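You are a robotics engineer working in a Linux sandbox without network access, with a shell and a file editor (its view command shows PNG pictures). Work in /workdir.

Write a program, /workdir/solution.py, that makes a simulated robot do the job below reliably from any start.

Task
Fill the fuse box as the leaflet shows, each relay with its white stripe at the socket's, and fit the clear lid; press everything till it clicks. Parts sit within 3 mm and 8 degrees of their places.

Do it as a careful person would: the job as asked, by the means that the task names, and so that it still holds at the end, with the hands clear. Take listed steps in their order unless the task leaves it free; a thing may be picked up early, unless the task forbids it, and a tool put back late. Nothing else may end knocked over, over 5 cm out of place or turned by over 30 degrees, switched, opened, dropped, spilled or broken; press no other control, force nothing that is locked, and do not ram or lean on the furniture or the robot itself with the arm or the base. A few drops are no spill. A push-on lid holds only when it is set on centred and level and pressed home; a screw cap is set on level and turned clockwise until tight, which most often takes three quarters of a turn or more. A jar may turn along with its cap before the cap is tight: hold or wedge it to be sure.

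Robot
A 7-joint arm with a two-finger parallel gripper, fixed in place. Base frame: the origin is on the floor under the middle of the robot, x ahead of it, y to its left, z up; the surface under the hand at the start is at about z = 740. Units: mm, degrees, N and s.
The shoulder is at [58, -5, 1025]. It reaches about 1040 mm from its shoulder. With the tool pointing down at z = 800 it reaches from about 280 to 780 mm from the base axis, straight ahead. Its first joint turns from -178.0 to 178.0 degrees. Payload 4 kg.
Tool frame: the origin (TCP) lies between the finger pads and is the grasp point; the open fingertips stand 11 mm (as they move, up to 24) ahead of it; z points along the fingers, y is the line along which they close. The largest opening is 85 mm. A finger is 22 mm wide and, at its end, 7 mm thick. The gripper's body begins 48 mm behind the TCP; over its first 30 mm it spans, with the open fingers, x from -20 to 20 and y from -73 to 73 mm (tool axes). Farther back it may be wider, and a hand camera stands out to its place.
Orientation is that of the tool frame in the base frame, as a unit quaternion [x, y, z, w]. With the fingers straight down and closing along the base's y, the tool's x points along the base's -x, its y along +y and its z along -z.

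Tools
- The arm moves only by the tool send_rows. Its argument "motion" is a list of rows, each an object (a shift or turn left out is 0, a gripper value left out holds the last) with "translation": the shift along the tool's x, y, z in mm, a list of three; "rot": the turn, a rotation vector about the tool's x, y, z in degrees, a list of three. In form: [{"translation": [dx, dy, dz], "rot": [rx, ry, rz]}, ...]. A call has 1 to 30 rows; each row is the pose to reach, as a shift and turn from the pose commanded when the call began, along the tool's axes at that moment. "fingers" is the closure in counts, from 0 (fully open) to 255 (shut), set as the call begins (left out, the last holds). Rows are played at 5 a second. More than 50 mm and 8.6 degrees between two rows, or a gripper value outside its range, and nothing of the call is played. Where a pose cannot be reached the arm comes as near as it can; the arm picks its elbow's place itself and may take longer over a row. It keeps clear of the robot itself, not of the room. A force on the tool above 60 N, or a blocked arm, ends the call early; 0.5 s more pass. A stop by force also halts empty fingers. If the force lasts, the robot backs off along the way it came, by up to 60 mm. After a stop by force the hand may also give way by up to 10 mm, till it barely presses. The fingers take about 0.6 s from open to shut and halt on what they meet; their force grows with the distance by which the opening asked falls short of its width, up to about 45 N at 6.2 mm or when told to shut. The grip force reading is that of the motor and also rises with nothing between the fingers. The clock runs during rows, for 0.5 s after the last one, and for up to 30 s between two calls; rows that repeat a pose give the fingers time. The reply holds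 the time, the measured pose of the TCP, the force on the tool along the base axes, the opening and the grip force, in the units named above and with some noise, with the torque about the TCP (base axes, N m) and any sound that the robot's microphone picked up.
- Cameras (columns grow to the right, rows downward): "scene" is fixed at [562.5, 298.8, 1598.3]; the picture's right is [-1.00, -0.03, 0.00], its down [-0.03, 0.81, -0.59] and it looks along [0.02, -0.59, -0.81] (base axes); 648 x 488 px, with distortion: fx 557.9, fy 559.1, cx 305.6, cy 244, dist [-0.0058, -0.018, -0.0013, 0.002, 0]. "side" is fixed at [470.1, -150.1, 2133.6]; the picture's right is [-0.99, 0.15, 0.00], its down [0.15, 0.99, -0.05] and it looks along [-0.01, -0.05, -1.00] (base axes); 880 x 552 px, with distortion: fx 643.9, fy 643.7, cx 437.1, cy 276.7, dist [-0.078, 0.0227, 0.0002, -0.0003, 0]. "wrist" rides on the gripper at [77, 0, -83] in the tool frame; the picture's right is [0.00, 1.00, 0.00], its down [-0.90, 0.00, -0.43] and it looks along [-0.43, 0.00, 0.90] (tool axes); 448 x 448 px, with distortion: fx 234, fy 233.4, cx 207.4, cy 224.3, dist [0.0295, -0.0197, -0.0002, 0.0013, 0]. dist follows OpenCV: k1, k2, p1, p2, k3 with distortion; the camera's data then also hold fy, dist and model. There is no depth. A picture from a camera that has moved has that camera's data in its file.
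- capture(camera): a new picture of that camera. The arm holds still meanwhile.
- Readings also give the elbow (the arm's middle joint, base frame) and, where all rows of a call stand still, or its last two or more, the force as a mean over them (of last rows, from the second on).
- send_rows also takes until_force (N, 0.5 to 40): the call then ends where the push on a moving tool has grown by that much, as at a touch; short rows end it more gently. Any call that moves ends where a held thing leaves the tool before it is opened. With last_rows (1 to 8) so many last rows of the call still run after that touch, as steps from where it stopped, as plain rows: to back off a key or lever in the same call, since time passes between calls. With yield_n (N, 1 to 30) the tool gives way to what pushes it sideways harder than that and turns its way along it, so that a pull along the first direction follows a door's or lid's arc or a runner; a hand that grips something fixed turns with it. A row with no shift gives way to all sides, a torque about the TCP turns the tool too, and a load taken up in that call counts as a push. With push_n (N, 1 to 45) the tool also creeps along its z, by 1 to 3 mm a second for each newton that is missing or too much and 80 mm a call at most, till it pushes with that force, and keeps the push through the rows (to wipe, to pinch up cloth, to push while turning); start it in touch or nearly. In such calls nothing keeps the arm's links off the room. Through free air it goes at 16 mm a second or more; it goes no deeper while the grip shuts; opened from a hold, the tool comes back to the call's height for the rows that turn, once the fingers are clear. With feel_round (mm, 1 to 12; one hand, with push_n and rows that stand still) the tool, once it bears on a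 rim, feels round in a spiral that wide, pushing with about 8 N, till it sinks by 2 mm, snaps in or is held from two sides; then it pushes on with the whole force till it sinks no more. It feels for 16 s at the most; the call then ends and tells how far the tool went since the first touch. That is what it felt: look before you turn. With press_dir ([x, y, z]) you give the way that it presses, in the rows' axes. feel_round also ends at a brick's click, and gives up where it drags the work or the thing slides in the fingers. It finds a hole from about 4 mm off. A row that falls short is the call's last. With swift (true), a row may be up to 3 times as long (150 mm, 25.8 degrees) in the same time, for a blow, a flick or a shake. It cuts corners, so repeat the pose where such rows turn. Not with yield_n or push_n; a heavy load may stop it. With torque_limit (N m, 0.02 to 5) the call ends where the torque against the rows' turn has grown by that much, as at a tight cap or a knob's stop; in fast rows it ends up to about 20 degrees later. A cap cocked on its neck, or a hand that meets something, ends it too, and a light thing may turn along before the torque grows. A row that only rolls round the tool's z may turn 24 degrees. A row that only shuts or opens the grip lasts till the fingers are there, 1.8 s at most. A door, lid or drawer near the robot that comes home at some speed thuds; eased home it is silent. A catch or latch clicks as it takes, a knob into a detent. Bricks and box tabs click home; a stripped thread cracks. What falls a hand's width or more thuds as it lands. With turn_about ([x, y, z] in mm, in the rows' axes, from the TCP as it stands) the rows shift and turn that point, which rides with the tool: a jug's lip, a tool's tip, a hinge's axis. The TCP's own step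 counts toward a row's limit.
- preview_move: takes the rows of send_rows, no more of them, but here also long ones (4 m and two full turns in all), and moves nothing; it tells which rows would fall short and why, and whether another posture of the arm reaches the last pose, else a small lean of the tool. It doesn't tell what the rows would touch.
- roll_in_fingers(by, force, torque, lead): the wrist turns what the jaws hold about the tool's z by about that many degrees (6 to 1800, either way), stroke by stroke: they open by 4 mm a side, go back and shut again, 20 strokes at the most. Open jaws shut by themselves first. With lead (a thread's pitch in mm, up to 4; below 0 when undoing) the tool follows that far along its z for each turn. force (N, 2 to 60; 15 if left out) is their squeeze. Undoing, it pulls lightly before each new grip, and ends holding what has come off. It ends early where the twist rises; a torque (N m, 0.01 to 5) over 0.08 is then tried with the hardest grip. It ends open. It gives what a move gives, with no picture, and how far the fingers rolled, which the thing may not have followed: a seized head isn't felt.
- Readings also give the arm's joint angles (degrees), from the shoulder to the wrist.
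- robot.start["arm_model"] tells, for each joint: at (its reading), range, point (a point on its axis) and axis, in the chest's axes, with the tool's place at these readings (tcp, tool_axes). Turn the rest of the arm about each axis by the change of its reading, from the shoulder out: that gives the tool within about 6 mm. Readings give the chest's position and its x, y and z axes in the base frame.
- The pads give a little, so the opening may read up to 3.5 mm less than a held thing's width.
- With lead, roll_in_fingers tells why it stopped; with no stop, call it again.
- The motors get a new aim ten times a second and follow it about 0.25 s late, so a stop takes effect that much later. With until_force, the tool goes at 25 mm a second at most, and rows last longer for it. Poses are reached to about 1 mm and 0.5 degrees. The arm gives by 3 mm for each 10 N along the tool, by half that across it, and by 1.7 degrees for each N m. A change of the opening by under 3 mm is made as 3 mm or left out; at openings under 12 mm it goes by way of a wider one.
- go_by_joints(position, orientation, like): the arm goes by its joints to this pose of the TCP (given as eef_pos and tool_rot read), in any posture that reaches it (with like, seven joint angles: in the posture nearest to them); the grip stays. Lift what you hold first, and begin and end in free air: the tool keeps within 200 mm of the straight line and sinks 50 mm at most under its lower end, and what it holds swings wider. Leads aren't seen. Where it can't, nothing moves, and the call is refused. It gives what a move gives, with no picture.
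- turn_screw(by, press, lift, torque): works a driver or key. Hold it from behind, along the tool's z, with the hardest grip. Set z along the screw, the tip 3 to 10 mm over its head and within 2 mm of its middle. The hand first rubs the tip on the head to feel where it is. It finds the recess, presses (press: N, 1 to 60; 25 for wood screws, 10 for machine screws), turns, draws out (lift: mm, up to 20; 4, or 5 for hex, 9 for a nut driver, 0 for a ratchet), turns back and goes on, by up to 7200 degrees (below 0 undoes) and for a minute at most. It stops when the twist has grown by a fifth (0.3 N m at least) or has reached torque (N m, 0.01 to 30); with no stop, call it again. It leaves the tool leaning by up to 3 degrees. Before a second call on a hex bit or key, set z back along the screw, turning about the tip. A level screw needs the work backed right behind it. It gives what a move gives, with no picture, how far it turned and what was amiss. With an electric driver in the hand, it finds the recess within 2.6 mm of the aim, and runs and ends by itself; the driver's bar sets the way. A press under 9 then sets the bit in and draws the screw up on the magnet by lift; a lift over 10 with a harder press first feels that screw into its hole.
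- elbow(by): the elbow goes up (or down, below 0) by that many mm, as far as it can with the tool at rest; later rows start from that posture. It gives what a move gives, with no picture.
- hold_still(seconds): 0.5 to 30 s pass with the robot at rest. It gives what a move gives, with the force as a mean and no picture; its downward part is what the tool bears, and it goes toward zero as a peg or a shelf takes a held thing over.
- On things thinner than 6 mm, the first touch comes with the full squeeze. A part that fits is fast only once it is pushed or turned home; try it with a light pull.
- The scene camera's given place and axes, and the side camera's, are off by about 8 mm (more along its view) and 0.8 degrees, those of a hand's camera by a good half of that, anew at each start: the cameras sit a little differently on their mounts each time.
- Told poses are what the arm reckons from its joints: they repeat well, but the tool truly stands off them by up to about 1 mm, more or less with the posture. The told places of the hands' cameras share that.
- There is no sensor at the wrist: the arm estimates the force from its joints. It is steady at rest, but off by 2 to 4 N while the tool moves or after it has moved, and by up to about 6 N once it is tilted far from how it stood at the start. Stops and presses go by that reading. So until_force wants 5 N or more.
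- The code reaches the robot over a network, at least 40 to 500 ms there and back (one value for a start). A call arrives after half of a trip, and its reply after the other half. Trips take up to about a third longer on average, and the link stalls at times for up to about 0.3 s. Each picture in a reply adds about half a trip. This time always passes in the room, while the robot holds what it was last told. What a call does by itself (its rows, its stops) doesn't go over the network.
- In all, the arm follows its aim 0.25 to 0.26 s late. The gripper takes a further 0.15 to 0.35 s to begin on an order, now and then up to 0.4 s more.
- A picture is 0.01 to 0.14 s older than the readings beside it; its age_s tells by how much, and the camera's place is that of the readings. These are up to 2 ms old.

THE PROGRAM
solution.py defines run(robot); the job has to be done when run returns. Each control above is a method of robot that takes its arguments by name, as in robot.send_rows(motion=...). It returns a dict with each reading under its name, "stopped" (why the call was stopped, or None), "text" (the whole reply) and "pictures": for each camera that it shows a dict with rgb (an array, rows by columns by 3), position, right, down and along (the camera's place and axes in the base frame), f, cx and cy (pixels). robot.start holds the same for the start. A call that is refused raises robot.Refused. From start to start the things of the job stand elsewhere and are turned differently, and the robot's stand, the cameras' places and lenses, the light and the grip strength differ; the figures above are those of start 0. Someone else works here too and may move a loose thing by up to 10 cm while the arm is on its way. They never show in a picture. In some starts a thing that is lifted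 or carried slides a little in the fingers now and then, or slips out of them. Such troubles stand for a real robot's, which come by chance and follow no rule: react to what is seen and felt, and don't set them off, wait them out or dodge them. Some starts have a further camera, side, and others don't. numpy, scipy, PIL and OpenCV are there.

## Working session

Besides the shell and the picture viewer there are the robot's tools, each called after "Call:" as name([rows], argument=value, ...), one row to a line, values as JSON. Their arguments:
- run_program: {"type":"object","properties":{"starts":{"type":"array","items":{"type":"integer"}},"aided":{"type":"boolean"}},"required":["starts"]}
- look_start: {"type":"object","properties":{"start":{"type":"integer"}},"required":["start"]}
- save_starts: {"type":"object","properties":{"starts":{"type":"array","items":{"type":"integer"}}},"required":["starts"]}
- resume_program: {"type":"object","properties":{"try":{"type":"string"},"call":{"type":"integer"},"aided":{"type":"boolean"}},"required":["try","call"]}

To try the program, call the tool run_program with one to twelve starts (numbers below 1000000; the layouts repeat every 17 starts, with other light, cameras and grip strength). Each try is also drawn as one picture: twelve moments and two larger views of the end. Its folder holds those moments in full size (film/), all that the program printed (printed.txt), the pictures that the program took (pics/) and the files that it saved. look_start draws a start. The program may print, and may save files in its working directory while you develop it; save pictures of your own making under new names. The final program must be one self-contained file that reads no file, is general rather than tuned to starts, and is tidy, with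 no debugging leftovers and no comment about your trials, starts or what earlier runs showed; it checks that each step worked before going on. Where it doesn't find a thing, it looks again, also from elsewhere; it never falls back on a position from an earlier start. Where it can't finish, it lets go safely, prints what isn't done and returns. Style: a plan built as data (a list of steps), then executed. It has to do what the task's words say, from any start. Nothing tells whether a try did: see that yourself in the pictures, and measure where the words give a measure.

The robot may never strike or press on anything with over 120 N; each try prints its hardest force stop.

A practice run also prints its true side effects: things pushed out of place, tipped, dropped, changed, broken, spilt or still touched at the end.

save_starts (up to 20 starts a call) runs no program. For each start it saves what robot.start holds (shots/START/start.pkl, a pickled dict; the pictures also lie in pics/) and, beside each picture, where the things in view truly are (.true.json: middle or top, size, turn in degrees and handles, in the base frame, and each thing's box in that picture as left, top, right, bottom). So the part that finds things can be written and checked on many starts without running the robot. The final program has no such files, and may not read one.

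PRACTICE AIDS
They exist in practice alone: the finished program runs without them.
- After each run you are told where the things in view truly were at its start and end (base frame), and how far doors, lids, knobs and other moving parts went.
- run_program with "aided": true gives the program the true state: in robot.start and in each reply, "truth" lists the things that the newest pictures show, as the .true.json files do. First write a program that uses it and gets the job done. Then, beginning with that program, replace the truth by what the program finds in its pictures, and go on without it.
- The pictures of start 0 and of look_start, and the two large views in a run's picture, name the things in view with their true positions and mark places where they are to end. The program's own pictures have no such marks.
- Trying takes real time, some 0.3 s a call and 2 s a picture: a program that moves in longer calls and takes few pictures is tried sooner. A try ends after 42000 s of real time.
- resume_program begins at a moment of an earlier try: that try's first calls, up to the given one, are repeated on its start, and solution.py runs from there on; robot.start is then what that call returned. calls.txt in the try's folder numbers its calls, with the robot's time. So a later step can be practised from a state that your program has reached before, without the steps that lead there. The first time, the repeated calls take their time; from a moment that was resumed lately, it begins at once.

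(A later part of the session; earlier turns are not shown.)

```bash
cd /workdir; cat dev/build.sh; wc -l src/*.py; cat src/a_geometry.py src/b_*.py
```

```text
#!/bin/sh
cd /workdir
if [ "$1" = final ]; then cat src/*.py > solution.py; else cat src/*.py dev/trace.py > solution.py; fi
python -m py_compile solution.py && wc -l solution.py
  164 src/a_geometry.py
  332 src/b_arm.py
  184 src/c_pictures.py
  311 src/d_things.py
  399 src/e_bench.py
  191 src/f_planner.py
  314 src/g_job.py
 1895 total
import contextlib
import copy
import itertools
import math
from collections import Counter
from dataclasses import dataclass
from functools import partial

import cv2
import numpy as np
from scipy import ndimage
from scipy.spatial.transform import Rotation

# ---------------------------------------------------------------- geometry

X, Y, Z = np.eye(3)
CORNERS = np.array(list(itertools.product((-1.0, 1.0), repeat=3)))


def frame(rotation=None, place=(0, 0, 0)):
    result = np.eye(4)
    if rotation is not None:
        result[:3, :3] = rotation
    result[:3, 3] = place
    return result


def shift(x=0.0, y=0.0, z=0.0):
    return frame(None, (x, y, z))


def turn(axis, degrees):
    return frame(Rotation.from_rotvec(np.asarray(axis, float) * math.radians(degrees)).as_matrix())


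def nudge(values):
    """Frames from rows of three shifts (mm) and a rotation vector (degrees)."""
    values = np.asarray(values, float)
    rows = values.reshape(-1, 6)
    result = np.tile(np.eye(4), (len(rows), 1, 1))
    result[:, :3, :3], result[:, :3, 3] = Rotation.from_rotvec(rows[:, 3:], degrees=True).as_matrix(), rows[:, :3]
    return result.reshape(values.shape[:-1] + (4, 4))


def inverse(pose):
    return frame(pose[:3, :3].T, -pose[:3, :3].T @ pose[:3, 3])


def apply(pose, points):
    return np.asarray(points, float) @ pose[:3, :3].T + pose[:3, 3]


def raised(poses, by):
    return shift(z=by) @ poses


def unit(vectors):
    return vectors / np.maximum(np.linalg.norm(vectors, axis=-1, keepdims=True), 1e-9)


def rotation_vector(pose):
    return Rotation.from_matrix(pose[:3, :3]).as_rotvec(degrees=True)


def apart(a, b):
    """Distance and angle between two poses."""
    step = inverse(a) @ b
    return np.linalg.norm(step[:3, 3]), np.linalg.norm(rotation_vector(step))


def between(a, b, share):
    step = inverse(a) @ b
    return a @ nudge(np.r_[step[:3, 3], rotation_vector(step)] * share)


def angle(a, b):
    return math.degrees(math.acos(np.clip(unit(a) @ unit(b), -1, 1)))


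def swung(pose, axis, onto):
    """The pose, turned on the spot by the shortest way so that the axis comes to lie along onto."""
    return frame(turn(unit(np.cross(axis, onto)), angle(axis, onto))[:3, :3] @ pose[:3, :3], pose[:3, 3])


def heading(vector):
    return math.degrees(math.atan2(vector[1], vector[0]))


class Solids:
    """A set of cuboids, each a frame and three half sizes."""

    def __init__(self, frames=(), halves=()):
        self.frames = np.array(frames, float).reshape(-1, 4, 4)
        self.halves = np.array(halves, float).reshape(-1, 3)

    @classmethod
    def spans(cls, *spans):
        """From rows (x0, x1, y0, y1, z0, z1)."""
        spans = np.array(spans, float).reshape(-1, 3, 2)
        return cls([frame(None, s.mean(1)) for s in spans], np.abs(spans[..., 1] - spans[..., 0]) / 2)

    def __len__(self):
        return len(self.halves)

    def __add__(self, other):
        return Solids(np.concatenate([self.frames, other.frames]), np.concatenate([self.halves, other.halves]))

    def __getitem__(self, index):
        return Solids(self.frames[index], self.halves[index])

    def at(self, pose):
        return Solids(pose @ self.frames, self.halves)

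    def grown(self, margin):
        return Solids(self.frames, self.halves + margin)

    def corners(self):
        local = CORNERS * self.halves[:, None]
        return np.einsum("nij,nkj->nki", self.frames[:, :3, :3], local) + self.frames[:, None, :3, 3]

    def depths(self, eye, rays):
        """How far along each ray (n, 3) from the eye each cuboid is met; inf for a miss."""
        origin = np.einsum("mji,mj->mi", self.frames[:, :3, :3], eye - self.frames[:, :3, 3])
        along = np.einsum("mji,nj->nmi", self.frames[:, :3, :3], rays)
        along = np.where(np.abs(along) < 1e-9, 1e-9, along)
        a, b = (-self.halves - origin) / along, (self.halves - origin) / along
        near, far = np.minimum(a, b).max(-1), np.maximum(a, b).min(-1)
        return np.where((near <= far) & (near > 0), near, np.inf)

    def hide(self, eye, points):
        """Which points these cuboids hide from the eye."""
        if not len(self):
            return np.zeros(len(points), bool)
        return self.depths(eye, points - eye).min(1) < 1

    def reach(self, points):
        """The points in each cuboid's frame, and their distances from it."""
        local = np.tensordot(points, self.frames[:, :3, :3], (-1, 1))
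        local -= np.einsum("oji,oj->oi", self.frames[:, :3, :3], self.frames[:, :3, 3])
        return local, np.linalg.norm(np.maximum(np.abs(local) - self.halves, 0), axis=-1)

    def gap(self, other, poses=None, enough=40.0):
        """The least clearance to the other set (below 0: overlap), for each pose of this one."""
        poses = np.eye(4)[None] if poses is None else np.asarray(poses).reshape(-1, 4, 4)
        result = np.full(len(poses), enough)
        if not len(self) or not len(poses):
            return result
        mine, radii = poses[:, None] @ self.frames, np.linalg.norm(self.halves, axis=1)
        centres = mine[..., :3, 3]
        middle = centres.mean((0, 1))
        other = other[other.reach(middle)[1] < (np.linalg.norm(centres - middle, axis=-1) + radii).max() + enough]
        offset, distance = other.reach(centres)
        p, h, o = np.nonzero(distance - radii[:, None] < enough)
        if len(p):
            t, a, b = offset[p, h, o], self.halves[h], other.halves[o]
            axes = np.einsum("nji,njk->nki", other.frames[o, :3, :3], mine[p, h, :3, :3])
            crossed = np.cross(axes[:, :, None], np.eye(3)[None, None]).reshape(-1, 9, 3)
            lines = unit(np.concatenate([axes, np.broadcast_to(np.eye(3), axes.shape), crossed], 1))
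            gaps = (np.abs(np.einsum("nli,ni->nl", lines, t)) - np.einsum("nli,ni->nl", np.abs(lines), b)
                    - np.einsum("nlk,nk->nl", np.abs(lines @ axes.transpose(0, 2, 1)), a))
            gaps[np.linalg.norm(lines, axis=-1) < 0.5] = -np.inf
            np.minimum.at(result, p, gaps.max(1))
        return result


# ---------------------------------------------------------------- the arm

TABLE_LEVEL = 740.0
DOWN = turn(Y, 180)
CAMERA = frame([[0, -0.9028, -0.43], [1, 0, 0], [0, -0.43, 0.9028]], (77, 0, -83))
FULL_OPENING = 85.0
FINGER_HALF_WIDTH = 11.0
TOUCH_FORCE = 6.0
ELBOW_RADIUS = 55.0
ELBOW_SWING_PER_ROW = 35.0
FELL_SHORT = "the arm fell short"


class Trouble(Exception):
    """Something did not go as planned; the message says what."""


def tip_depth(opening):
    """How far the fingertips stand ahead of the TCP."""
    return math.sqrt(57.15 ** 2 - (opening / 2 - 5.4) ** 2) - 33.0


def fingertips(opening, down_to=None):
    """The two pads and their backs; with down_to, the room that they sweep as they close to that opening."""
    inner = opening if down_to is None else down_to
    tip, half = max(tip_depth(opening), tip_depth(inner)), FINGER_HALF_WIDTH
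    return Solids.spans(*[span for s in (-1, 1) for span in (
        (-half, half, s * inner / 2, s * (opening / 2 + 7), tip - 38, tip),
        (-8, 8, s * (inner / 2 + 7), s * (opening / 2 + 13.5), tip - 38, tip - 4.5))])


def knuckles(opening):
    tip, side = tip_depth(opening), opening / 2
    return Solids.spans(*[span for s in (-1, 1) for span in (
        (-12, 12, s * (side + 2), s * (side + 15), tip - 38, tip - 18),
        (-20, 20, s * side, s * (side + 32), tip - 75, tip - 36))])


PALM = Solids.spans((-21, 21, -80, 80, -85, -44), (-21, 38, -80, 80, -85, -62))
HAND_BODY = Solids.spans(
    (-23, 23, -75, 75, -115, -46),
    (-41, 41, -41, 41, -145, -62),
    (-62, -35, -23, 23, -138, -82),
    (35, 110, -22, 22, -122, -68),
    (35, 94, -54, 54, -185, -135),
    (-50, 50, -50, 50, -360, -140))


def hand(opening):
    return fingertips(opening) + knuckles(opening) + HAND_BODY


class Kinematics:
    """The arm as a ball shoulder, an elbow and a ball wrist."""

    SWIVELS = np.arange(-50.0, 51.0, 10.0)

    def __init__(self, start):
        model = start["arm_model"]
        points = np.array(model["point"])
        self.shoulder = np.r_[points[0, :2], points[1, 2]] + start["chest position"]
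        self.upper = np.linalg.norm(points[3] - points[1])
        self.fore = np.linalg.norm(points[5] - points[3])
        self.tool = np.linalg.norm(model["tcp"] - points[5])
        self.low, self.high = np.array(model["range"]).T
        self.low[3] = 12.0

    def pose(self, q):
        return (frame(None, self.shoulder) @ turn(Z, q[0]) @ turn(Y, q[1]) @ shift(z=self.upper)
                @ turn(Z, -q[2]) @ turn(Y, q[3]) @ shift(z=self.fore)
                @ turn(Z, -q[4]) @ turn(Y, q[5]) @ turn(Z, 180 - q[6]) @ shift(z=self.tool))

    def joints(self, poses):
        """Joint angles (pose, swivel of the elbow, joint) and each solution's room to the limits."""
        poses = np.asarray(poses).reshape(-1, 4, 4)
        wrist = poses[:, :3, 3] - self.tool * poses[:, :3, 2] - self.shoulder
        reach = np.linalg.norm(wrist, axis=1, keepdims=True)
        line = wrist / reach
        foot = (self.upper ** 2 - self.fore ** 2 + reach ** 2) / (2 * reach)
        height = np.sqrt(np.maximum(self.upper ** 2 - foot ** 2, 1e-3))
        up = unit(Z - line[:, 2:] * line)
        swivel = np.radians(self.SWIVELS)[:, None]
        out = np.cos(swivel) * up[:, None] + np.sin(swivel) * np.cross(line, up)[:, None]
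        elbow = (foot * line)[:, None] + height[:, None] * out
        upper, fore = unit(elbow), unit(wrist[:, None] - elbow)
        hinge = np.cross(out, line[:, None])
        rest = np.stack([np.cross(hinge, fore), hinge, fore], -2) @ (poses[:, None, :3, :3] * (-1, -1, 1))
        q = np.degrees(np.stack([
            np.arctan2(upper[..., 1], upper[..., 0]),
            np.arccos(np.clip(upper[..., 2], -1, 1)),
            -np.arctan2(hinge[..., 2], -np.cross(hinge, upper)[..., 2]),
            np.arccos(np.clip((upper * fore).sum(-1), -1, 1)),
            -np.arctan2(rest[..., 1, 2], rest[..., 0, 2]),
            np.arccos(np.clip(rest[..., 2, 2], -1, 1)),
            -np.arctan2(rest[..., 2, 1], -rest[..., 2, 0])], -1))
        room = np.minimum(q - self.low, self.high - q).min(-1)
        return q, np.where(reach < self.upper + self.fore, room, -90.0)

    def strain(self, poses):
        """Per pose and swivel: 0 for an easy posture, growing towards the limits, inf beyond them.

        The wrist must stay bent wherever the arm puts its elbow, or it may turn over.
        """
        q, room = self.joints(poses)
        likely = q[:, np.abs(self.SWIVELS) <= 30]
        bend = (likely[..., 5] * (np.abs(likely[..., 4]) < 125)).min(1, keepdims=True)
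        cost = (self.SWIVELS / 25) ** 2 + (np.maximum(25 - room, 0) / 10) ** 2 + (np.maximum(35 - bend, 0) / 10) ** 2
        return q, np.where((room > 4) & (bend > 12), cost, np.inf)

    def ease(self, *stages):
        """The strain of the best posture that serves all stages; each stage lists one pose per candidate."""
        solved = [self.strain(poses) for poses in stages]
        cost = np.max([c for _, c in solved], 0)
        for (a, _), (b, _) in zip(solved, solved[1:]):
            cost[np.abs(a - b).max(-1) > 70] = np.inf
        return cost.min(1)

    def posture(self, *poses):
        """Joint angles at the first pose from which the following ones are best reached, or None."""
        q, cost = self.strain(poses)
        cost = cost.max(0)
        cost[np.abs(q - q[0]).max((0, 2)) > 70] = np.inf
        return q[0, cost.argmin()] if np.isfinite(cost.min()) else None

    def serves(self, joints, *poses):
        """Whether these joint angles are a posture for the first pose from which the others can be reached."""
        q, room = self.joints(poses)
        misfit = np.maximum(np.abs(q[0] - joints)[:, 3:].max(-1), np.abs(q[0, :, 1] - abs(joints[1])))
        return misfit.min() < 25 and (room[1:, misfit.argmin()] > 2).all()

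    def aloft(self, place):
        """An easy pose, high above the table, on the way from the shoulder to the place."""
        return (frame(None, (*self.shoulder[:2], TABLE_LEVEL + 340)) @ turn(Z, heading(place - self.shoulder))
                @ shift(x=460) @ turn(Z, 180) @ DOWN)


class Arm:
    """Moves and grips, and keeps the newest readings."""

    def __init__(self, robot):
        self.robot = robot
        self.kinematics = Kinematics(robot.start)
        self.state = robot.start
        self.asked_opening = FULL_OPENING
        self.clicks = 0

    @property
    def pose(self):
        return frame(Rotation.from_quat(self.state["tool_rot"]).as_matrix(), self.state["eef_pos"])

    @property
    def opening(self):
        return self.state["opening"]

    @property
    def joints(self):
        return np.array(self.state["joint angles"])

    def send(self, steps, **options):
        """Plays steps given in the tool's frame, in one call."""
        motion = [{"translation": step[:3, 3].tolist(), "rot": rotation_vector(step).tolist()} for step in steps]
        try:
            self.state = self.robot.send_rows(motion=motion, **options)
        except self.robot.Refused as refusal:
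            raise Trouble(f"a move was refused: {refusal}") from None
        self.clicks += any(word in str(self.state.get("heard")) for word in ("snap", "click"))
        return self.state["stopped"]

    def follow(self, path, step=45.0, swing=8.0, rest=1, **options):
        """Goes through the poses on straight lines; returns why it was stopped, or None."""
        rows, here = [], self.pose
        for pose in path:
            distance, degrees = apart(here, pose)
            count = max(1, math.ceil(max(distance / step, degrees / swing)))
            rows += [between(here, pose, k / count) for k in range(1, count + 1)]
            here = pose
        rows += [here] * rest
        origin = self.pose
        for first in range(0, len(rows), 30):
            part = rows[first:first + 30]
            stopped = self.send([inverse(origin) @ row for row in part], **options)
            origin = part[-1]
            if stopped:
                return stopped
            distance, degrees = apart(self.pose, origin)
            if distance > 15 or degrees > 5:
                return FELL_SHORT
        return None

    def move(self, goal):
        stopped = self.follow([goal])
        if stopped == FELL_SHORT:
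            stopped = self.follow([goal])
        if stopped:
            raise Trouble(stopped)

    def lower(self, goal, step):
        """Creeps towards the goal, step mm a row; returns whether it met something."""
        stopped = self.follow([goal], step, rest=0, until_force=TOUCH_FORCE)
        if stopped and "force" not in stopped:
            raise Trouble(stopped)
        return bool(stopped)

    def feel_for_hole(self):
        """Bears lightly on a rim and feels round until the held thing sinks, then lets up."""
        for options in ({"push_n": 12, "feel_round": 4}, {"push_n": 2}):
            self.send([np.eye(4)] * 3, press_dir=(-self.pose[2, :3]).tolist(), **options)

    def press(self, force):
        """Bears straight down until the push has grown to that force, and lets up.

        The arm yields at its shoulder, so only an aim that swings about the shoulder pushes with no side force.
        """
        def swing(angles, **options):
            pivot = frame(None, self.kinematics.shoulder)
            axis = unit(np.cross(Z, self.pose[:3, 3] - pivot[:3, 3]))
            return self.send([inverse(self.pose) @ pivot @ turn(axis, a) @ inverse(pivot) @ self.pose for a in angles],
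                             **options)

        at_rest = self.state["wrist_force"][2]
        if force > 40 and swing([0.4, 0.8, 1.2, 1.2]):
            return
        missing = force + at_rest - self.state["wrist_force"][2]
        swing(0.16 * np.arange(1, 31), until_force=float(np.clip(missing, 5, 40)))

    def settle(self, goal, within=0.25):
        """Works off what is left of the way to the goal."""
        for _ in range(3):
            distance, degrees = apart(self.pose, goal)
            if distance <= within and degrees <= 2 * within:
                return
            self.follow([goal])

    def grip(self, opening):
        opening = min(opening, FULL_OPENING)
        if opening != self.asked_opening:
            self.asked_opening = opening
            self.send([np.eye(4)] * 2, fingers=round(255 * (1 - opening / FULL_OPENING)))

    def elbow_room(self, obstacles):
        return obstacles.reach(np.array(self.state["elbow"]))[1].min() - ELBOW_RADIUS

    def raise_elbow(self, beyond=30):
        """Swings the elbow back up if it stands out to the side by more than that angle."""
        if abs(self.joints[2]) > beyond:
            with contextlib.suppress(self.robot.Refused):
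                self.state = self.robot.elbow(by=300)

    def unwind(self):
        """Rises well clear of the bench, and there goes by the joints into an easy posture, the wrist first."""
        easy = self.kinematics.aloft(self.pose[:3, 3])
        if self.pose[2, 3] < easy[2, 3] - 50:
            self.reaches([raised(self.pose, 50)])
            self.reaches([frame(self.pose[:3, :3], easy[:3, 3])])
        stops = [np.r_[self.joints[:5], bend, self.joints[6]] for bend in (-10, 10, 35) if self.joints[5] < bend]
        for joints in stops + [self.kinematics.posture(easy)]:
            pose = self.kinematics.pose(joints)
            with contextlib.suppress(self.robot.Refused):
                self.state = self.robot.go_by_joints(position=pose[:3, 3].tolist(), like=joints.tolist(),
                                                     orientation=Rotation.from_matrix(pose[:3, :3]).as_quat().tolist())

    def route(self, goal, joints, moving, obstacles, margin):
        """Poses along a way, straight in the joints or by raised points, that keeps the margin; or None."""
        start = self.pose

        def over(pose, by):
            for inward in (0, 40, 80, 120):
                back = unit((self.kinematics.shoulder - pose[:3, 3]) * (1, 1, 0)) * inward
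                higher = frame(None, back + (0, 0, by)) @ pose
                q = self.kinematics.posture(higher)
                if q is not None:
                    return [(higher, q)]
            return []

        def leg(a, b):
            count = max(2, math.ceil(np.abs(b[1] - a[1]).max() / 4), math.ceil(apart(a[0], b[0])[0] / 15))
            ends = [inverse(self.kinematics.pose(q)) @ pose for pose, q in (a, b)]
            return [self.kinematics.pose(a[1] + (b[1] - a[1]) * s) @ between(*ends, s)
                    for s in np.linspace(0, 1, count + 1)[1:]]

        least = min(margin, *(moving.gap(obstacles, [start, goal]) - 1))
        for first, last in ((0, 0), (50, 0), (0, 50), (50, 50), (110, 50), (50, 110), (110, 110), (180, 180)):
            stops = ([(start, self.joints)] + (over(start, first) if first else [])
                     + (over(goal, last) if last else []) + [(goal, joints)])
            path = [pose for a, b in zip(stops, stops[1:]) for pose in leg(a, b)]
            if moving.gap(obstacles, path).min() >= least:
                return path
        return None

    def reaches(self, path):
        """Follows a path through free air; returns whether it got to the end."""
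        stopped = self.follow(path)
        if stopped not in (None, FELL_SHORT):
            raise Trouble(stopped)
        return not stopped

    def go(self, path, obstacles):
        """The same for a long path, leaving out poses that lie close.

        The arm swings its elbow as it likes, so it is given only as many rows at a time as the elbow has room for.
        """
        rows, here = [], self.pose
        for pose, after in zip(path, path[1:] + [None]):
            distance, degrees = (np.inf, np.inf) if after is None else apart(here, after)
            if distance > 36 or degrees > 8:
                rows.append(pose)
                here = pose
        while rows:
            if self.elbow_room(obstacles) < 100:
                self.raise_elbow(beyond=10)
            count = math.ceil(self.elbow_room(obstacles) / ELBOW_SWING_PER_ROW) - 1
            if count < 1 or not self.reaches(rows[:count]):
                return False
            rows = rows[count:]
        return True

    def travel(self, goal, obstacles, load=Solids(), then=(), margin=20.0):
        """Goes to the goal through free air, in a posture that also serves the poses that follow."""
        joints = self.kinematics.posture(goal, *then)
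        if joints is None:
            raise Trouble("a pose is out of reach")
        for attempt in range(4):
            if attempt > 1 or self.joints[5] < 0:
                self.unwind()
            self.raise_elbow()
            path = self.route(goal, joints, hand(self.opening) + load, obstacles, margin)
            arrived = path and self.go(path, obstacles)
            if arrived and (attempt > 1 or self.kinematics.serves(self.joints, goal, *then)):
                self.settle(goal, 1.5)
                return
        raise Trouble("the arm finds no way to a pose")
```

```bash
cd /workdir; cat src/c_*.py src/d_*.py
```

```text
# ---------------------------------------------------------------- pictures

# Each paint's tint, as log(red / green) and log(blue / green), less that of the board.
TINTS = {"red": (0.95, 0.03), "pink": (0.26, 0.29), "blue": (-0.56, 0.58), "green": (-0.85, -0.34),
         "yellow": (0.0, -1.0), "orange": (0.45, -0.65), "grey": (-0.10, 0.18), "brass": (0.08, -0.6)}


def sample(image, pixels):
    """Interpolated values of an image at pixels (..., 2)."""
    flat = pixels.reshape(-1, 2).astype(np.float32)
    padded = np.resize(flat, (len(flat) // 1024 + 1, 1024, 2))
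    values = cv2.remap(image, padded, None, cv2.INTER_LINEAR, borderMode=cv2.BORDER_REPLICATE)
    return values.reshape(-1, *image.shape[2:])[:len(flat)].reshape(pixels.shape[:-1] + image.shape[2:])


def ramp(values, low, high):
    return np.clip((values - low) / (high - low), 0, 1)


def tint(rgb):
    logs = np.log(rgb + 8)
    return logs[..., ::2] - logs[..., 1:2]


class View:
    """One picture and the camera that took it."""

    def __init__(self, picture, board_tint=None):
        self.rgb = np.asarray(picture["rgb"], np.float32)
        self.focal = np.array([picture["f"], picture.get("fy", picture["f"])])
        self.centre = np.array([picture["cx"], picture["cy"]])
        self.dist = np.array(picture.get("dist", np.zeros(5)), float)
        axes = np.column_stack([picture["right"], picture["down"], picture["along"]])
        self.pose = frame(Rotation.from_matrix(axes).as_matrix(), picture["position"])
        self.board_tint = board_tint
        self.clear = np.zeros(self.rgb.shape[:2], np.float32)
        self.clear[3:-3, 3:-3] = 1
        self.paints = {}

    @property
    def eye(self):
        return self.pose[:3, 3]

    def pixels(self, points):
        """Where points, given in the camera's frame, lie in the picture."""
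        depth = np.maximum(points[..., 2], 1.0)
        x, y = np.clip(points[..., 0] / depth, -1.3, 1.3), np.clip(points[..., 1] / depth, -1.3, 1.3)
        k1, k2, p1, p2, k3 = self.dist
        r = x * x + y * y
        gain = 1 + r * (k1 + r * (k2 + r * k3))
        return np.stack([x * gain + 2 * p1 * x * y + p2 * (r + 2 * x * x),
                         y * gain + 2 * p2 * x * y + p1 * (r + 2 * y * y)], -1) * self.focal + self.centre

    def project(self, points):
        return self.pixels(apply(inverse(self.pose), points))

    def on_level(self, pixels, height):
        """The points at that height that the pixels show."""
        ideal = cv2.undistortPoints((np.reshape(pixels, (-1, 1, 2)) - self.centre) / self.focal, np.eye(3), self.dist)
        rays = np.column_stack([ideal[:, 0], np.ones(len(ideal))]) @ self.pose[:3, :3].T
        return self.eye + rays * (height - self.eye[2]) / np.minimum(rays[:, 2:], -1e-3)

    def shows(self, points):
        return sample(self.clear, self.project(points)) > 0.99

    def cover(self, solids):
        """Marks the pixels that these cuboids take up as not to be used."""
        for corners in solids.at(inverse(self.pose)).corners():
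            if corners[:, 2].max() > 0:
                outline = cv2.convexHull(np.round(self.pixels(corners)).astype(np.int32))
                cv2.fillConvexPoly(self.clear, outline, 0.0)

    def without(self, solids):
        view = copy.copy(self)
        view.clear = self.clear.copy()
        view.cover(solids)
        return view

    def within(self, solids):
        view = copy.copy(self)
        view.clear = self.clear - self.without(solids).clear
        return view

    def lighter_than(self, solids):
        """The same view, in which nothing that is as dark as these cuboids counts as grey."""
        view, light = copy.copy(self), cv2.GaussianBlur(self.rgb.mean(-1), (0, 0), 0.7) + 8
        dark = light[self.within(solids).clear > 0]
        if len(dark):
            lighter = ramp(light / np.percentile(dark, 40), 1.4, 1.8).astype(np.float32)
            view.paints = {"grey": self.paint("grey") * lighter}
        return view

    def relative_tint(self, rgb, colour):
        """As a complex number: 0 for the board's tint and 1 for that of the paint."""
        return (tint(rgb) - self.board_tint) @ (1, 1j) / complex(*TINTS[colour])

    def paint(self, colour):
        """For each pixel, from 0 to 1, how much it looks like that paint."""
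        if colour not in self.paints:
            ratio = self.relative_tint(cv2.GaussianBlur(self.rgb, (0, 0), 0.7), colour)
            likeness = ramp(ratio.real, 0.3, 0.6) * ramp(np.abs(np.angle(ratio, deg=True)), 28, 18)
            if colour == "grey":
                likeness *= ramp(ratio.real, 2.2, 1.8)
            self.paints[colour] = likeness.astype(np.float32)
        return self.paints[colour]

    def printed(self, colour):
        """The same for that paint together with the white labels and print on it."""
        if (colour, "printed") not in self.paints:
            nearby = cv2.dilate(cv2.blur(self.paint(colour), (3, 3)), np.ones((17, 17), np.uint8))
            either = np.maximum(self.paint(colour), self.paint("grey") * ramp(nearby, 0.2, 0.5).astype(np.float32))
            self.paints[colour, "printed"] = cv2.morphologyEx(either, cv2.MORPH_CLOSE, np.ones((5, 5), np.uint8))
        return self.paints[colour, "printed"]

    def find_edges(self, shape, seen, reach, colour=None, hiders=Solids()):
        """Looks across the edges of the shape, at the pose seen in the camera's frame, for the true ones.

        With a colour it looks only for the outline of that paint.
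        """
        points, lines = apply(seen, shape.edge_points), shape.edge_lines @ seen[:3, :3].T
        pixels = self.pixels(points)
        along = self.pixels(points + lines) - pixels
        solids = shape.solids.at(seen)
        usable = (sample(self.clear, pixels) > 0.99) & (np.hypot(*along.T) > 0.15)
        usable &= ~(solids.grown(-0.15) + hiders.at(seen)).hide(np.zeros(3), points)
        aside = unit(np.cross(lines, points)) * 0.3
        left, right = (solids.hide(np.zeros(3), 2 * (points + k * aside)) for k in (-1, 1))
        index = np.flatnonzero(usable & (left != right) if colour else usable)
        pixels, along = pixels[index], unit(along[index])
        across = along[:, ::-1] * (1, -1) * np.where(right[index], 1, -1)[:, None]
        steps = np.arange(-reach - 1, reach + 1.01, 0.25)
        line = pixels[:, None] + steps[:, None] * across[:, None]
        image = self.paint(colour) if colour else self.rgb
        profile = np.mean([sample(image, line + k * along[:, None]) for k in (-1.0, 0.0, 1.0)], 0)
        change = profile[:, 6:] - profile[:, :-6]
        slope = 150 * np.maximum(change, 0) if colour else np.linalg.norm(change, axis=-1)
        peak = (slope[:, 1:-1] >= slope[:, 2:]) & (slope[:, 1:-1] >= slope[:, :-2])
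        merit = peak * slope[:, 1:-1] * np.exp(-(steps[4:-4] / reach) ** 2) * (sample(self.clear, line[:, 4:-4]) > 0.99)
        row, best = np.arange(len(index)), merit.argmax(1)
        before, strength, after = (slope[row, best + k] for k in range(3))
        offset = steps[4:-4][best] + 0.125 * (after - before) / np.maximum(2 * strength - before - after, 1e-3)
        weight = (merit[row, best] > 0) * strength ** 2 / (strength ** 2 + 25 ** 2)
        return index, pixels + np.clip(offset, -reach, reach)[:, None] * across, across, weight


class Shape:
    """Cuboids and flat marks, with points along their edges."""

    def __init__(self, spans, marks=(), spacing=2.0):
        self.solids = Solids.spans(*spans)
        points, lines = [], []
        for span in np.array([*spans, *marks], float).reshape(-1, 3, 2):
            for axis, (low, high) in enumerate(span):
                count = round((high - low) / spacing)
                stations = [sorted({*limits}) for limits in span]
                stations[axis] = low + (np.arange(count) + 0.5) * (high - low) / max(count, 1)
                points += list(itertools.product(*stations))
                lines += [np.eye(3)[axis]] * (len(points) - len(lines))
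        self.edge_points, self.edge_lines = np.array(points), np.array(lines)


def fit_edges(shape, views, relate, spread, passes, hiders=Solids()):
    """Fits values x so that the shape, at the poses relate(x) in the cameras' frames, meets the pictures' edges.

    A pass is a reach in pixels and a colour or None. Returns x and the share of the edges that is borne out.
    """
    x, prior = np.zeros(len(spread)), np.diag(1 / np.square(spread))
    for reach, colour in passes:
        found = [view.find_edges(shape, seen, reach, colour, hiders) for view, seen in zip(views, relate(x))]
        weight = np.concatenate([match[3] for match in found])

        def misses(values):
            return np.concatenate([((view.pixels(apply(seen, shape.edge_points[index])) - pixels) * across).sum(1)
                                   for view, seen, (index, pixels, across, _) in zip(views, relate(values), found)])

        miss = misses(x)
        slopes = np.column_stack([(misses(x + 0.01 * step) - miss) / 0.01 for step in np.eye(len(x))])
        for _ in range(4):
            trust = weight / (1 + (miss / (0.3 * reach)) ** 2)
            step = np.linalg.solve(slopes.T * trust @ slopes + prior, slopes.T @ (trust * miss) + prior @ x)
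            x, miss = x - step, miss - slopes @ step
    return x, (weight * np.exp(-miss ** 2)).sum() / max(len(weight), 20)


# ---------------------------------------------------------------- the things of the job

# The box's frame lies under its middle on the board; x runs along the rows and y from the fuses to the relays.
RELAY_SOCKETS = [(x, 27) for x in (-57, -19, 19, 57)]
FUSE_SOCKETS = [(x, -26) for x in range(-66, 67, 22)]
BOX = Shape([(-102, 102, -64, 64, 0.5, 8), (-85, 85, -52, 52, 8, 25), (-81.5, 81.5, -48.5, 48.5, 25, 31)]
            + [(x - 17.1, x + 17.1, y - 17.1, y + 17.1, 31, 56) for x, y in RELAY_SOCKETS]
            + [(x - 9.8, x + 9.8, y - 8.8, y + 8.8, 31, 41.5) for x, y in FUSE_SOCKETS],
            marks=[mark for x, y in RELAY_SOCKETS for mark in (
                (x - 11.1, x + 11.1, y - 17.3, y - 15.3, 56, 56), (x - 11.1, x + 11.1, y - 17.3, y - 17.3, 46.5, 56))],
            spacing=3.0)
BOARD_THICKNESS = 9.0
BOARD = Solids.spans((-355, 355, -160, 130, -100, 0))
TABLE_FRONT = Solids.spans((-355, 355, -385, -160, -100, -BOARD_THICKNESS))
BOARD_LABEL = Solids.spans((-65, 65, -151, -135, -1, 0))
GROUND = BOARD + Solids.spans((-900, 900, -450, 400, -100, -BOARD_THICKNESS))
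LEAFLET = Solids.spans((-240, 235, 0, 100, -12, 315)).at(shift(y=151) @ turn(X, -28))
FENCE = Solids.spans((-900, 900, 340, 500, 0, 900), (590, 900, -900, 900, 0, 900))
WORK_AREA = np.array([(-520, -410), (550, 200)])

QUARTER_TURNS = [frame(matrix.round()) for matrix in Rotation.create_group("O").as_matrix()]


def face_points(xs, ys, zs):
    return np.array(list(itertools.product(xs, ys, zs)), float)


def facing(view, pose, points, normal):
    """How squarely the view sees these points of a face of the part; 0 for those that are hidden."""
    cosine = unit(apply(inverse(pose), view.eye) - points.mean(0)) @ normal
    return max(cosine - 0.12, 0) * view.shows(apply(pose, points))


def fuse_marks(colour, views, pose):
    """How well the pictures show the label on the end where this pose has it, and none on the other."""
    if colour == "grey":
        return pose[2, 2]
    score, dividing = 0.0, 0.62 if colour == "pink" else 0.32
    for view, side in itertools.product(views, (-1, 1)):
        label = face_points((-3, 0, 3), (-2.5, 0, 2.5), [12 * side])
        depth = view.relative_tint(sample(view.rgb, view.project(apply(pose, label))).mean(0), colour).real
        score += side * facing(view, pose, label, side * Z).mean() * np.clip((dividing - depth) / 0.25, -1, 1)
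    return score


def relay_marks(colour, views, pose):
    """How well the pictures show the stripe and the pins where this pose has them."""
    along = range(-8, 9, 4)
    faces = ((Z, face_points(along, [-11.4], [12.5]), face_points(range(-11, 12, 2), range(-11, 12, 2), [12.5])),
             (-Y, face_points(along, [-14], [9.5]), face_points(range(-11, 12, 2), [-14], range(-10, 11, 2))))
    pins = np.array([(x, y, z) for x, y in ((-8.5, 0), (8.5, 0), (0, 8.5), (0, -8)) for z in (-15, -18, -21)], float)
    score = 0.0
    for view in views:
        for normal, stripe, face in faces:
            light, usual = (np.log(sample(view.rgb, view.project(apply(pose, points))).min(-1) + 8)
                            for points in (stripe, face))
            white = ramp(light - np.median(usual), 0.1, 0.4)
            score += (facing(view, pose, stripe, normal) * (white - 0.3)).mean()
        pixels = view.project(apply(pose, pins))
        shown = ~RELAY.solids.hide(apply(inverse(pose), view.eye), pins) * sample(view.clear, pixels)
        own = sample(view.paint(colour), pixels)
        if pose[2, 2] < -0.7:
            score += 2 * (shown * (0.7 - own)).mean()
        else:
            own *= colour != "grey"
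            score += 2 * (shown * (sample(view.paint("brass"), pixels) * (1 - own) - 0.2 - 0.3 * own)).mean()
    return score


class Kind(Shape):
    """A kind of loose part. Its frame lies in the middle of its body, the first cuboid, with z to its top.

    It is home with its frame at the height seat, at any of the given turns about z; way_in higher it would rest on
    the socket's rim, at the shorts higher the socket holds it, and hover higher it is clear of all in the box. A grip
    is a cuboid, the axis across which it is taken and an extra cost. read_marks tells its sides apart.
    """

    def __init__(self, name, spans, seat, way_in, shorts, hover, turns, grips, spacing, marks=(), pins=(),
                 read_marks=None):
        super().__init__(spans, marks, spacing)
        self.name, self.turns, self.grips, self.read_marks = name, turns, grips, read_marks
        self.seat, self.way_in, self.shorts, self.hover, self.top = seat, way_in, shorts, hover, spans[-1][-1]
        self.plain = Shape(spans, spacing=spacing)
        self.whole = Solids.spans(*spans, *pins)
        self.half = self.solids.halves[0]
        points, normals, areas = [], [], []
        for axis, side in itertools.product(range(3), (-1, 1)):
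            counts = np.maximum(np.round(self.half / spacing), 1).astype(int)
            stations = [(np.arange(n) + 0.5) / n * 2 * h - h for n, h in zip(counts, self.half)]
            stations[axis] = [side * self.half[axis]]
            face = list(face_points(*stations))
            points += face
            normals += [side * np.eye(3)[axis]] * len(face)
            areas += [4 * self.half.prod() / self.half[axis] / len(face)] * len(face)
        self.skin, self.normals, self.areas = np.array(points), np.array(normals), np.array(areas)


FUSE_BODY = (-7, 7, -6, 6, -12, 12)
RELAY_BODY = (-14, 14, -14, 14, -12.5, 12.5)
LID_HANDLE = (-24, 24, -7, 7, 24.2, 39.8)
FUSE = Kind("fuse", [FUSE_BODY], seat=44.0, way_in=10.0, shorts=(0, 5.5), hover=34.0, turns=(0, 180), spacing=1.6,
            grips=[(FUSE_BODY, axis, 0) for axis in range(3)],
            marks=[(-5.75, 5.75, -4.85, 4.85, 12, 12)], read_marks=fuse_marks)
RELAY = Kind("relay", [RELAY_BODY], seat=56.3, way_in=12.0, shorts=(0, 5.5, 8), hover=36.0, turns=(0,), spacing=2.4,
             grips=[(RELAY_BODY, 0, 0), (RELAY_BODY, 1, 0), ((-10, 10, -10, 10, -23.5, 12.5), 2, 8)],
             marks=[(-11, 11, -14, -8.8, 12.5, 12.5), (-11, 11, -14, -14, 6.3, 12.5)],
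             pins=[(-9.5, 9.5, -11.5, 9.5, -23.5, -12.5)], read_marks=relay_marks)
LID = Kind("lid", [(-85, 85, -52, 52, -24.2, 24.2), LID_HANDLE], seat=50.0, way_in=6.0, shorts=(0,),
           hover=52.0, turns=(0, 180), spacing=6.0, grips=[(LID_HANDLE, 1, 0), (LID_HANDLE, 0, 1)])
KINDS = {"red": [FUSE], "pink": [FUSE], "green": [FUSE], "yellow": [FUSE], "blue": [RELAY, FUSE],
         "orange": [RELAY], "grey": [LID, RELAY, FUSE]}


@dataclass(eq=False)
class Part:
    kind: Kind
    colour: str
    pose: np.ndarray
    fitted: bool = False
    earlier_poses: tuple = ()

    def __str__(self):
        return "lid" if self.kind is LID else f"{self.colour} {self.kind.name}"

    @property
    def place(self):
        return self.pose[:3, 3]

    @property
    def solids(self):
        return self.kind.whole.at(self.pose)

    @property
    def spare(self):
        """Whether this is the white fuse, which the leaflet does not call for."""
        return self.kind is FUSE and self.colour == "grey"


def solids_of(parts):
    return sum((part.solids for part in parts), Solids())


def coverage(kind, colour, views, poses):
    """For each pose, how many pixels under the part show its paint less those that do not, and how many could.

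    Faces that look sideways take on the table's tint, so there a missing paint counts for little.
    """
    poses = np.reshape(poses, (-1, 4, 4))
    strict = 0.15 + 0.85 * ramp(poses[:, 2, :3] @ kind.normals.T, 0.2, 0.7)
    score, most = np.zeros(len(poses)), np.zeros(len(poses))
    for view in views:
        seen = inverse(view.pose) @ poses
        points = kind.skin @ seen[:, :3, :3].transpose(0, 2, 1) + seen[:, None, :3, 3]
        square = -(kind.normals @ seen[:, :3, :3].transpose(0, 2, 1) * points).sum(-1)
        pixels = view.pixels(points)
        area = np.maximum(square, 0) * kind.areas * view.focal.prod() / np.maximum(points[..., 2], 30) ** 3
        area *= sample(view.clear, pixels)
        painted, printed = sample(view.paint(colour), pixels), sample(view.printed(colour), pixels)
        score += (area * (0.3 * painted + 0.7 * printed - strict * (1 - printed))).sum(1)
        most += (area * np.maximum(strict, printed)).sum(1)
    return score, np.maximum(most, 1)


def likeness(part, views):
    """From -1 to 1: how much the pictures look like the part at its pose; 0 where they do not show the place."""
    score, most = coverage(part.kind, part.colour, views, part.pose)
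    return score[0] / (most[0] + 20)


def painted_share(part, views):
    """How much of the part's visible body shows its own paint."""
    painted, whole = 0.0, 1e-6
    for view in views:
        points = apply(part.pose, part.kind.skin)
        rays, pixels = view.eye - points, view.project(points)
        square = (part.kind.normals @ part.pose[:3, :3].T * rays).sum(1) / np.linalg.norm(rays, axis=1) ** 3
        area = np.maximum(square, 0) * part.kind.areas * sample(view.clear, pixels) * 1e3
        painted, whole = painted + area @ sample(view.paint(part.colour), pixels), whole + area.sum()
    return painted / whole


def search(kind, colour, views, poses, spread, ground, count):
    """Improves the poses by trial, in ever finer steps, and favours those near the ground; returns the best."""
    chance, poses = np.random.default_rng(0), np.array(poses)
    for scale in 0.75 ** np.arange(9):
        steps = chance.normal(size=(len(poses), max(400 // len(poses), 6), 6)) * spread * scale
        steps[:, 0] = 0
        steps = nudge(steps)
        tries = steps @ poses[:, None]
        tries[..., :3, 3] = poses[:, None, :3, 3] + steps[..., :3, 3]
        scores = coverage(kind, colour, views, tries)[0]
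        if ground:
            scores -= 0.3 * np.abs(scores) * ramp(np.abs(kind.solids.gap(ground, tries) - 4), 9, 20)
        scores = scores.reshape(len(poses), -1)
        order = np.argsort(-scores.max(1))[:max(len(poses) * 2 // 3, count)]
        poses = tries[order, scores.argmax(1)[order]]
    return poses[:count]


def sharpen(shape, views, pose, spread=(3, 3, 3, 8, 8, 8), reaches=(3, 2, 1.5), axes=np.eye(4), hiders=Solids()):
    """Moves and turns the shape, along the given axes, until its edges meet those in the pictures."""
    centre = frame(axes[:3, :3], pose[:3, 3])
    attitude = inverse(centre) @ pose
    x, support = fit_edges(shape, views, lambda x: [inverse(v.pose) @ centre @ nudge(x) @ attitude for v in views],
                           spread, [(reach, None) for reach in reaches], hiders.at(inverse(pose)))
    return centre @ nudge(x) @ attitude, support


def best_fit(fits):
    return max(fits, key=lambda fit: fit[1])


def borne_out(part, view):
    """Whether the picture shows the part at its pose, give or take a little."""
    pose, support = sharpen(part.kind, [view], part.pose, (1, 1, 0.5, 0.5, 0.5, 2), (3, 2, 1.5))
    return apart(pose, part.pose)[0] < 3 and support + 0.25 * likeness(part, [view]) > 0.35


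def fit_part(kind, views, pose, ground):
    """The better of a free fit and one that rests flat on the ground, if there is any, with its support."""
    free, support = sharpen(kind, views, pose)
    if ground is None:
        return free, support
    gap = kind.whole.gap(ground, free)[0]
    fits = [(free, support - 0.05 - 0.2 * ramp(gap, 2, 8) - 0.6 * ramp(-gap, 2, 10))]
    axis = pose[:3, np.abs(pose[2, :3]).argmax()]
    axis = axis * np.sign(axis[2])
    flat = swung(pose, axis, Z)
    level = flat[2, 3] + 100 - ground.depths(flat[:3, 3] + 100 * Z, -Z[None]).min()
    drop = kind.whole.at(flat).corners()[..., 2].min() - level
    if angle(axis, Z) < 20 and abs(drop) < 8:
        fits.append(sharpen(kind, views, raised(flat, -drop), (3, 3, 0.4, 0.01, 0.01, 6), (4, 3, 2, 1.5)))
    return best_fit(fits)


def lookalikes(kind, colour, views, pose):
    """The ways to turn the part that leave its outline nearly the same; of those that only the marks tell, the best."""
    groups = {}
    for quarter in QUARTER_TURNS:
        sizes = np.abs(quarter[:3, :3]) @ kind.half
        if np.abs(sizes - kind.half).max() <= 2:
            groups.setdefault((*sizes, *quarter[:3, 2]), []).append(pose @ quarter)
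    return [max(group, key=lambda option: kind.read_marks(colour, views, option)) for group in groups.values()]


def dark_spots(views, place):
    """Points over the bench near the place, best first, where all views see something darker than its ground."""
    span = range(-180, 181, 4)
    points = place * (1, 1, 0) + face_points(span, span, TABLE_LEVEL + np.arange(52, 145, 4))
    merit = np.zeros(len(points))
    for view in views:
        light = cv2.GaussianBlur(view.rgb.max(-1), (0, 0), 1.0) + 10
        around = cv2.morphologyEx(light, cv2.MORPH_CLOSE, np.ones((45, 45), np.uint8))
        dark = cv2.erode(ramp(around / light, 1.15, 1.6).astype(np.float32), np.ones((5, 5), np.uint8))
        pixels = view.project(points)
        merit += sample(view.clear, pixels) * (sample(dark, pixels) - 0.5)
    merit = ndimage.gaussian_filter(np.exp(merit).reshape(len(span), len(span), -1), 1.5).ravel()
    for _ in range(4):
        distance = np.linalg.norm(points - points[merit.argmax()], axis=1)
        yield np.average(points[distance < 25], 0, merit[distance < 25] ** 6)
        merit[distance < 45] = 1e-3


def lid_guesses(views, place, ground):
    """Sets of rough poses of the lid: level ones by its grey, then tilted ones under what may be its dark handle."""
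    yaws, tilts = range(0, 180, 10), range(-30, 31, 10)
    yield search(LID, "grey", views, [shift(*place) @ turn(Z, yaw) for yaw in yaws], (15, 15, 5, 1, 1, 6), ground, 6)
    for handle in dark_spots(views, place):
        poses = np.array([shift(*handle) @ turn(Z, yaw) @ turn(X, roll) @ turn(Y, pitch) @ shift(z=-32)
                          for yaw, roll, pitch in itertools.product(yaws, tilts, tilts)])
        yield poses[np.argsort(-coverage(LID, "grey", views, poses)[0])[:12]]


def locate_lid(views, place, ground):
    def merit(fit):
        return fit[1] + likeness(Part(LID, "grey", fit[0]), views)

    fits = []
    for guesses in lid_guesses(views, place, ground):
        rough, _ = max((sharpen(LID, views, pose, (8, 8, 8, 6, 6, 6), (reach, 7, 5, 3, 2))
                        for pose in guesses for reach in (7, 12)), key=merit)
        resting = LID.whole.gap(ground, rough)[0] < 5
        fits.append(fit_part(LID, views, rough, ground if resting else None))
        if merit(fits[-1]) > 1.28:
            break
    return max(fits, key=merit)


def locate_plug(kind, colour, views, place, ground):
    """A fuse or relay is found by its paint, as if it stood or lay flat, or else askew."""
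    def fit_from(attitudes, count):
        starts = [frame(None, place) @ turn(Z, yaw) @ attitude for attitude in attitudes for yaw in range(0, 180, 15)]
        poses = search(kind, colour, views, starts, (5, 5, 5, 10, 10, 12), ground, count)
        rough = best_fit(sharpen(kind.plain, views, pose, reaches=(reach, 3, 2, 1.5))
                         for pose, reach in zip(poses, itertools.cycle((3, 7))))[0]
        fits = [fit_part(kind, views, pose, ground) for pose in lookalikes(kind, colour, views, rough)]
        return max(fits, key=lambda fit: kind.read_marks(colour, views, fit[0]) + 5 * fit[1])

    flat = fit_from([np.eye(4), turn(X, 90), turn(Y, 90)], 6)
    if flat[1] > 0.48:
        return flat
    askew = fit_from([turn(axis, tilt) for axis in (X, Y) for tilt in (-60, -30, 30, 60)], 16)
    return askew if askew[1] > max(flat[1] + 0.03, 0.46) else flat


def locate(kind, colour, views, place, ground):
    """Finds a part near the place; returns it and the share of its edges that is borne out."""
    pose, support = locate_lid(views, place, ground) if kind is LID else locate_plug(kind, colour, views, place, ground)
    return Part(kind, colour, pose), support
```

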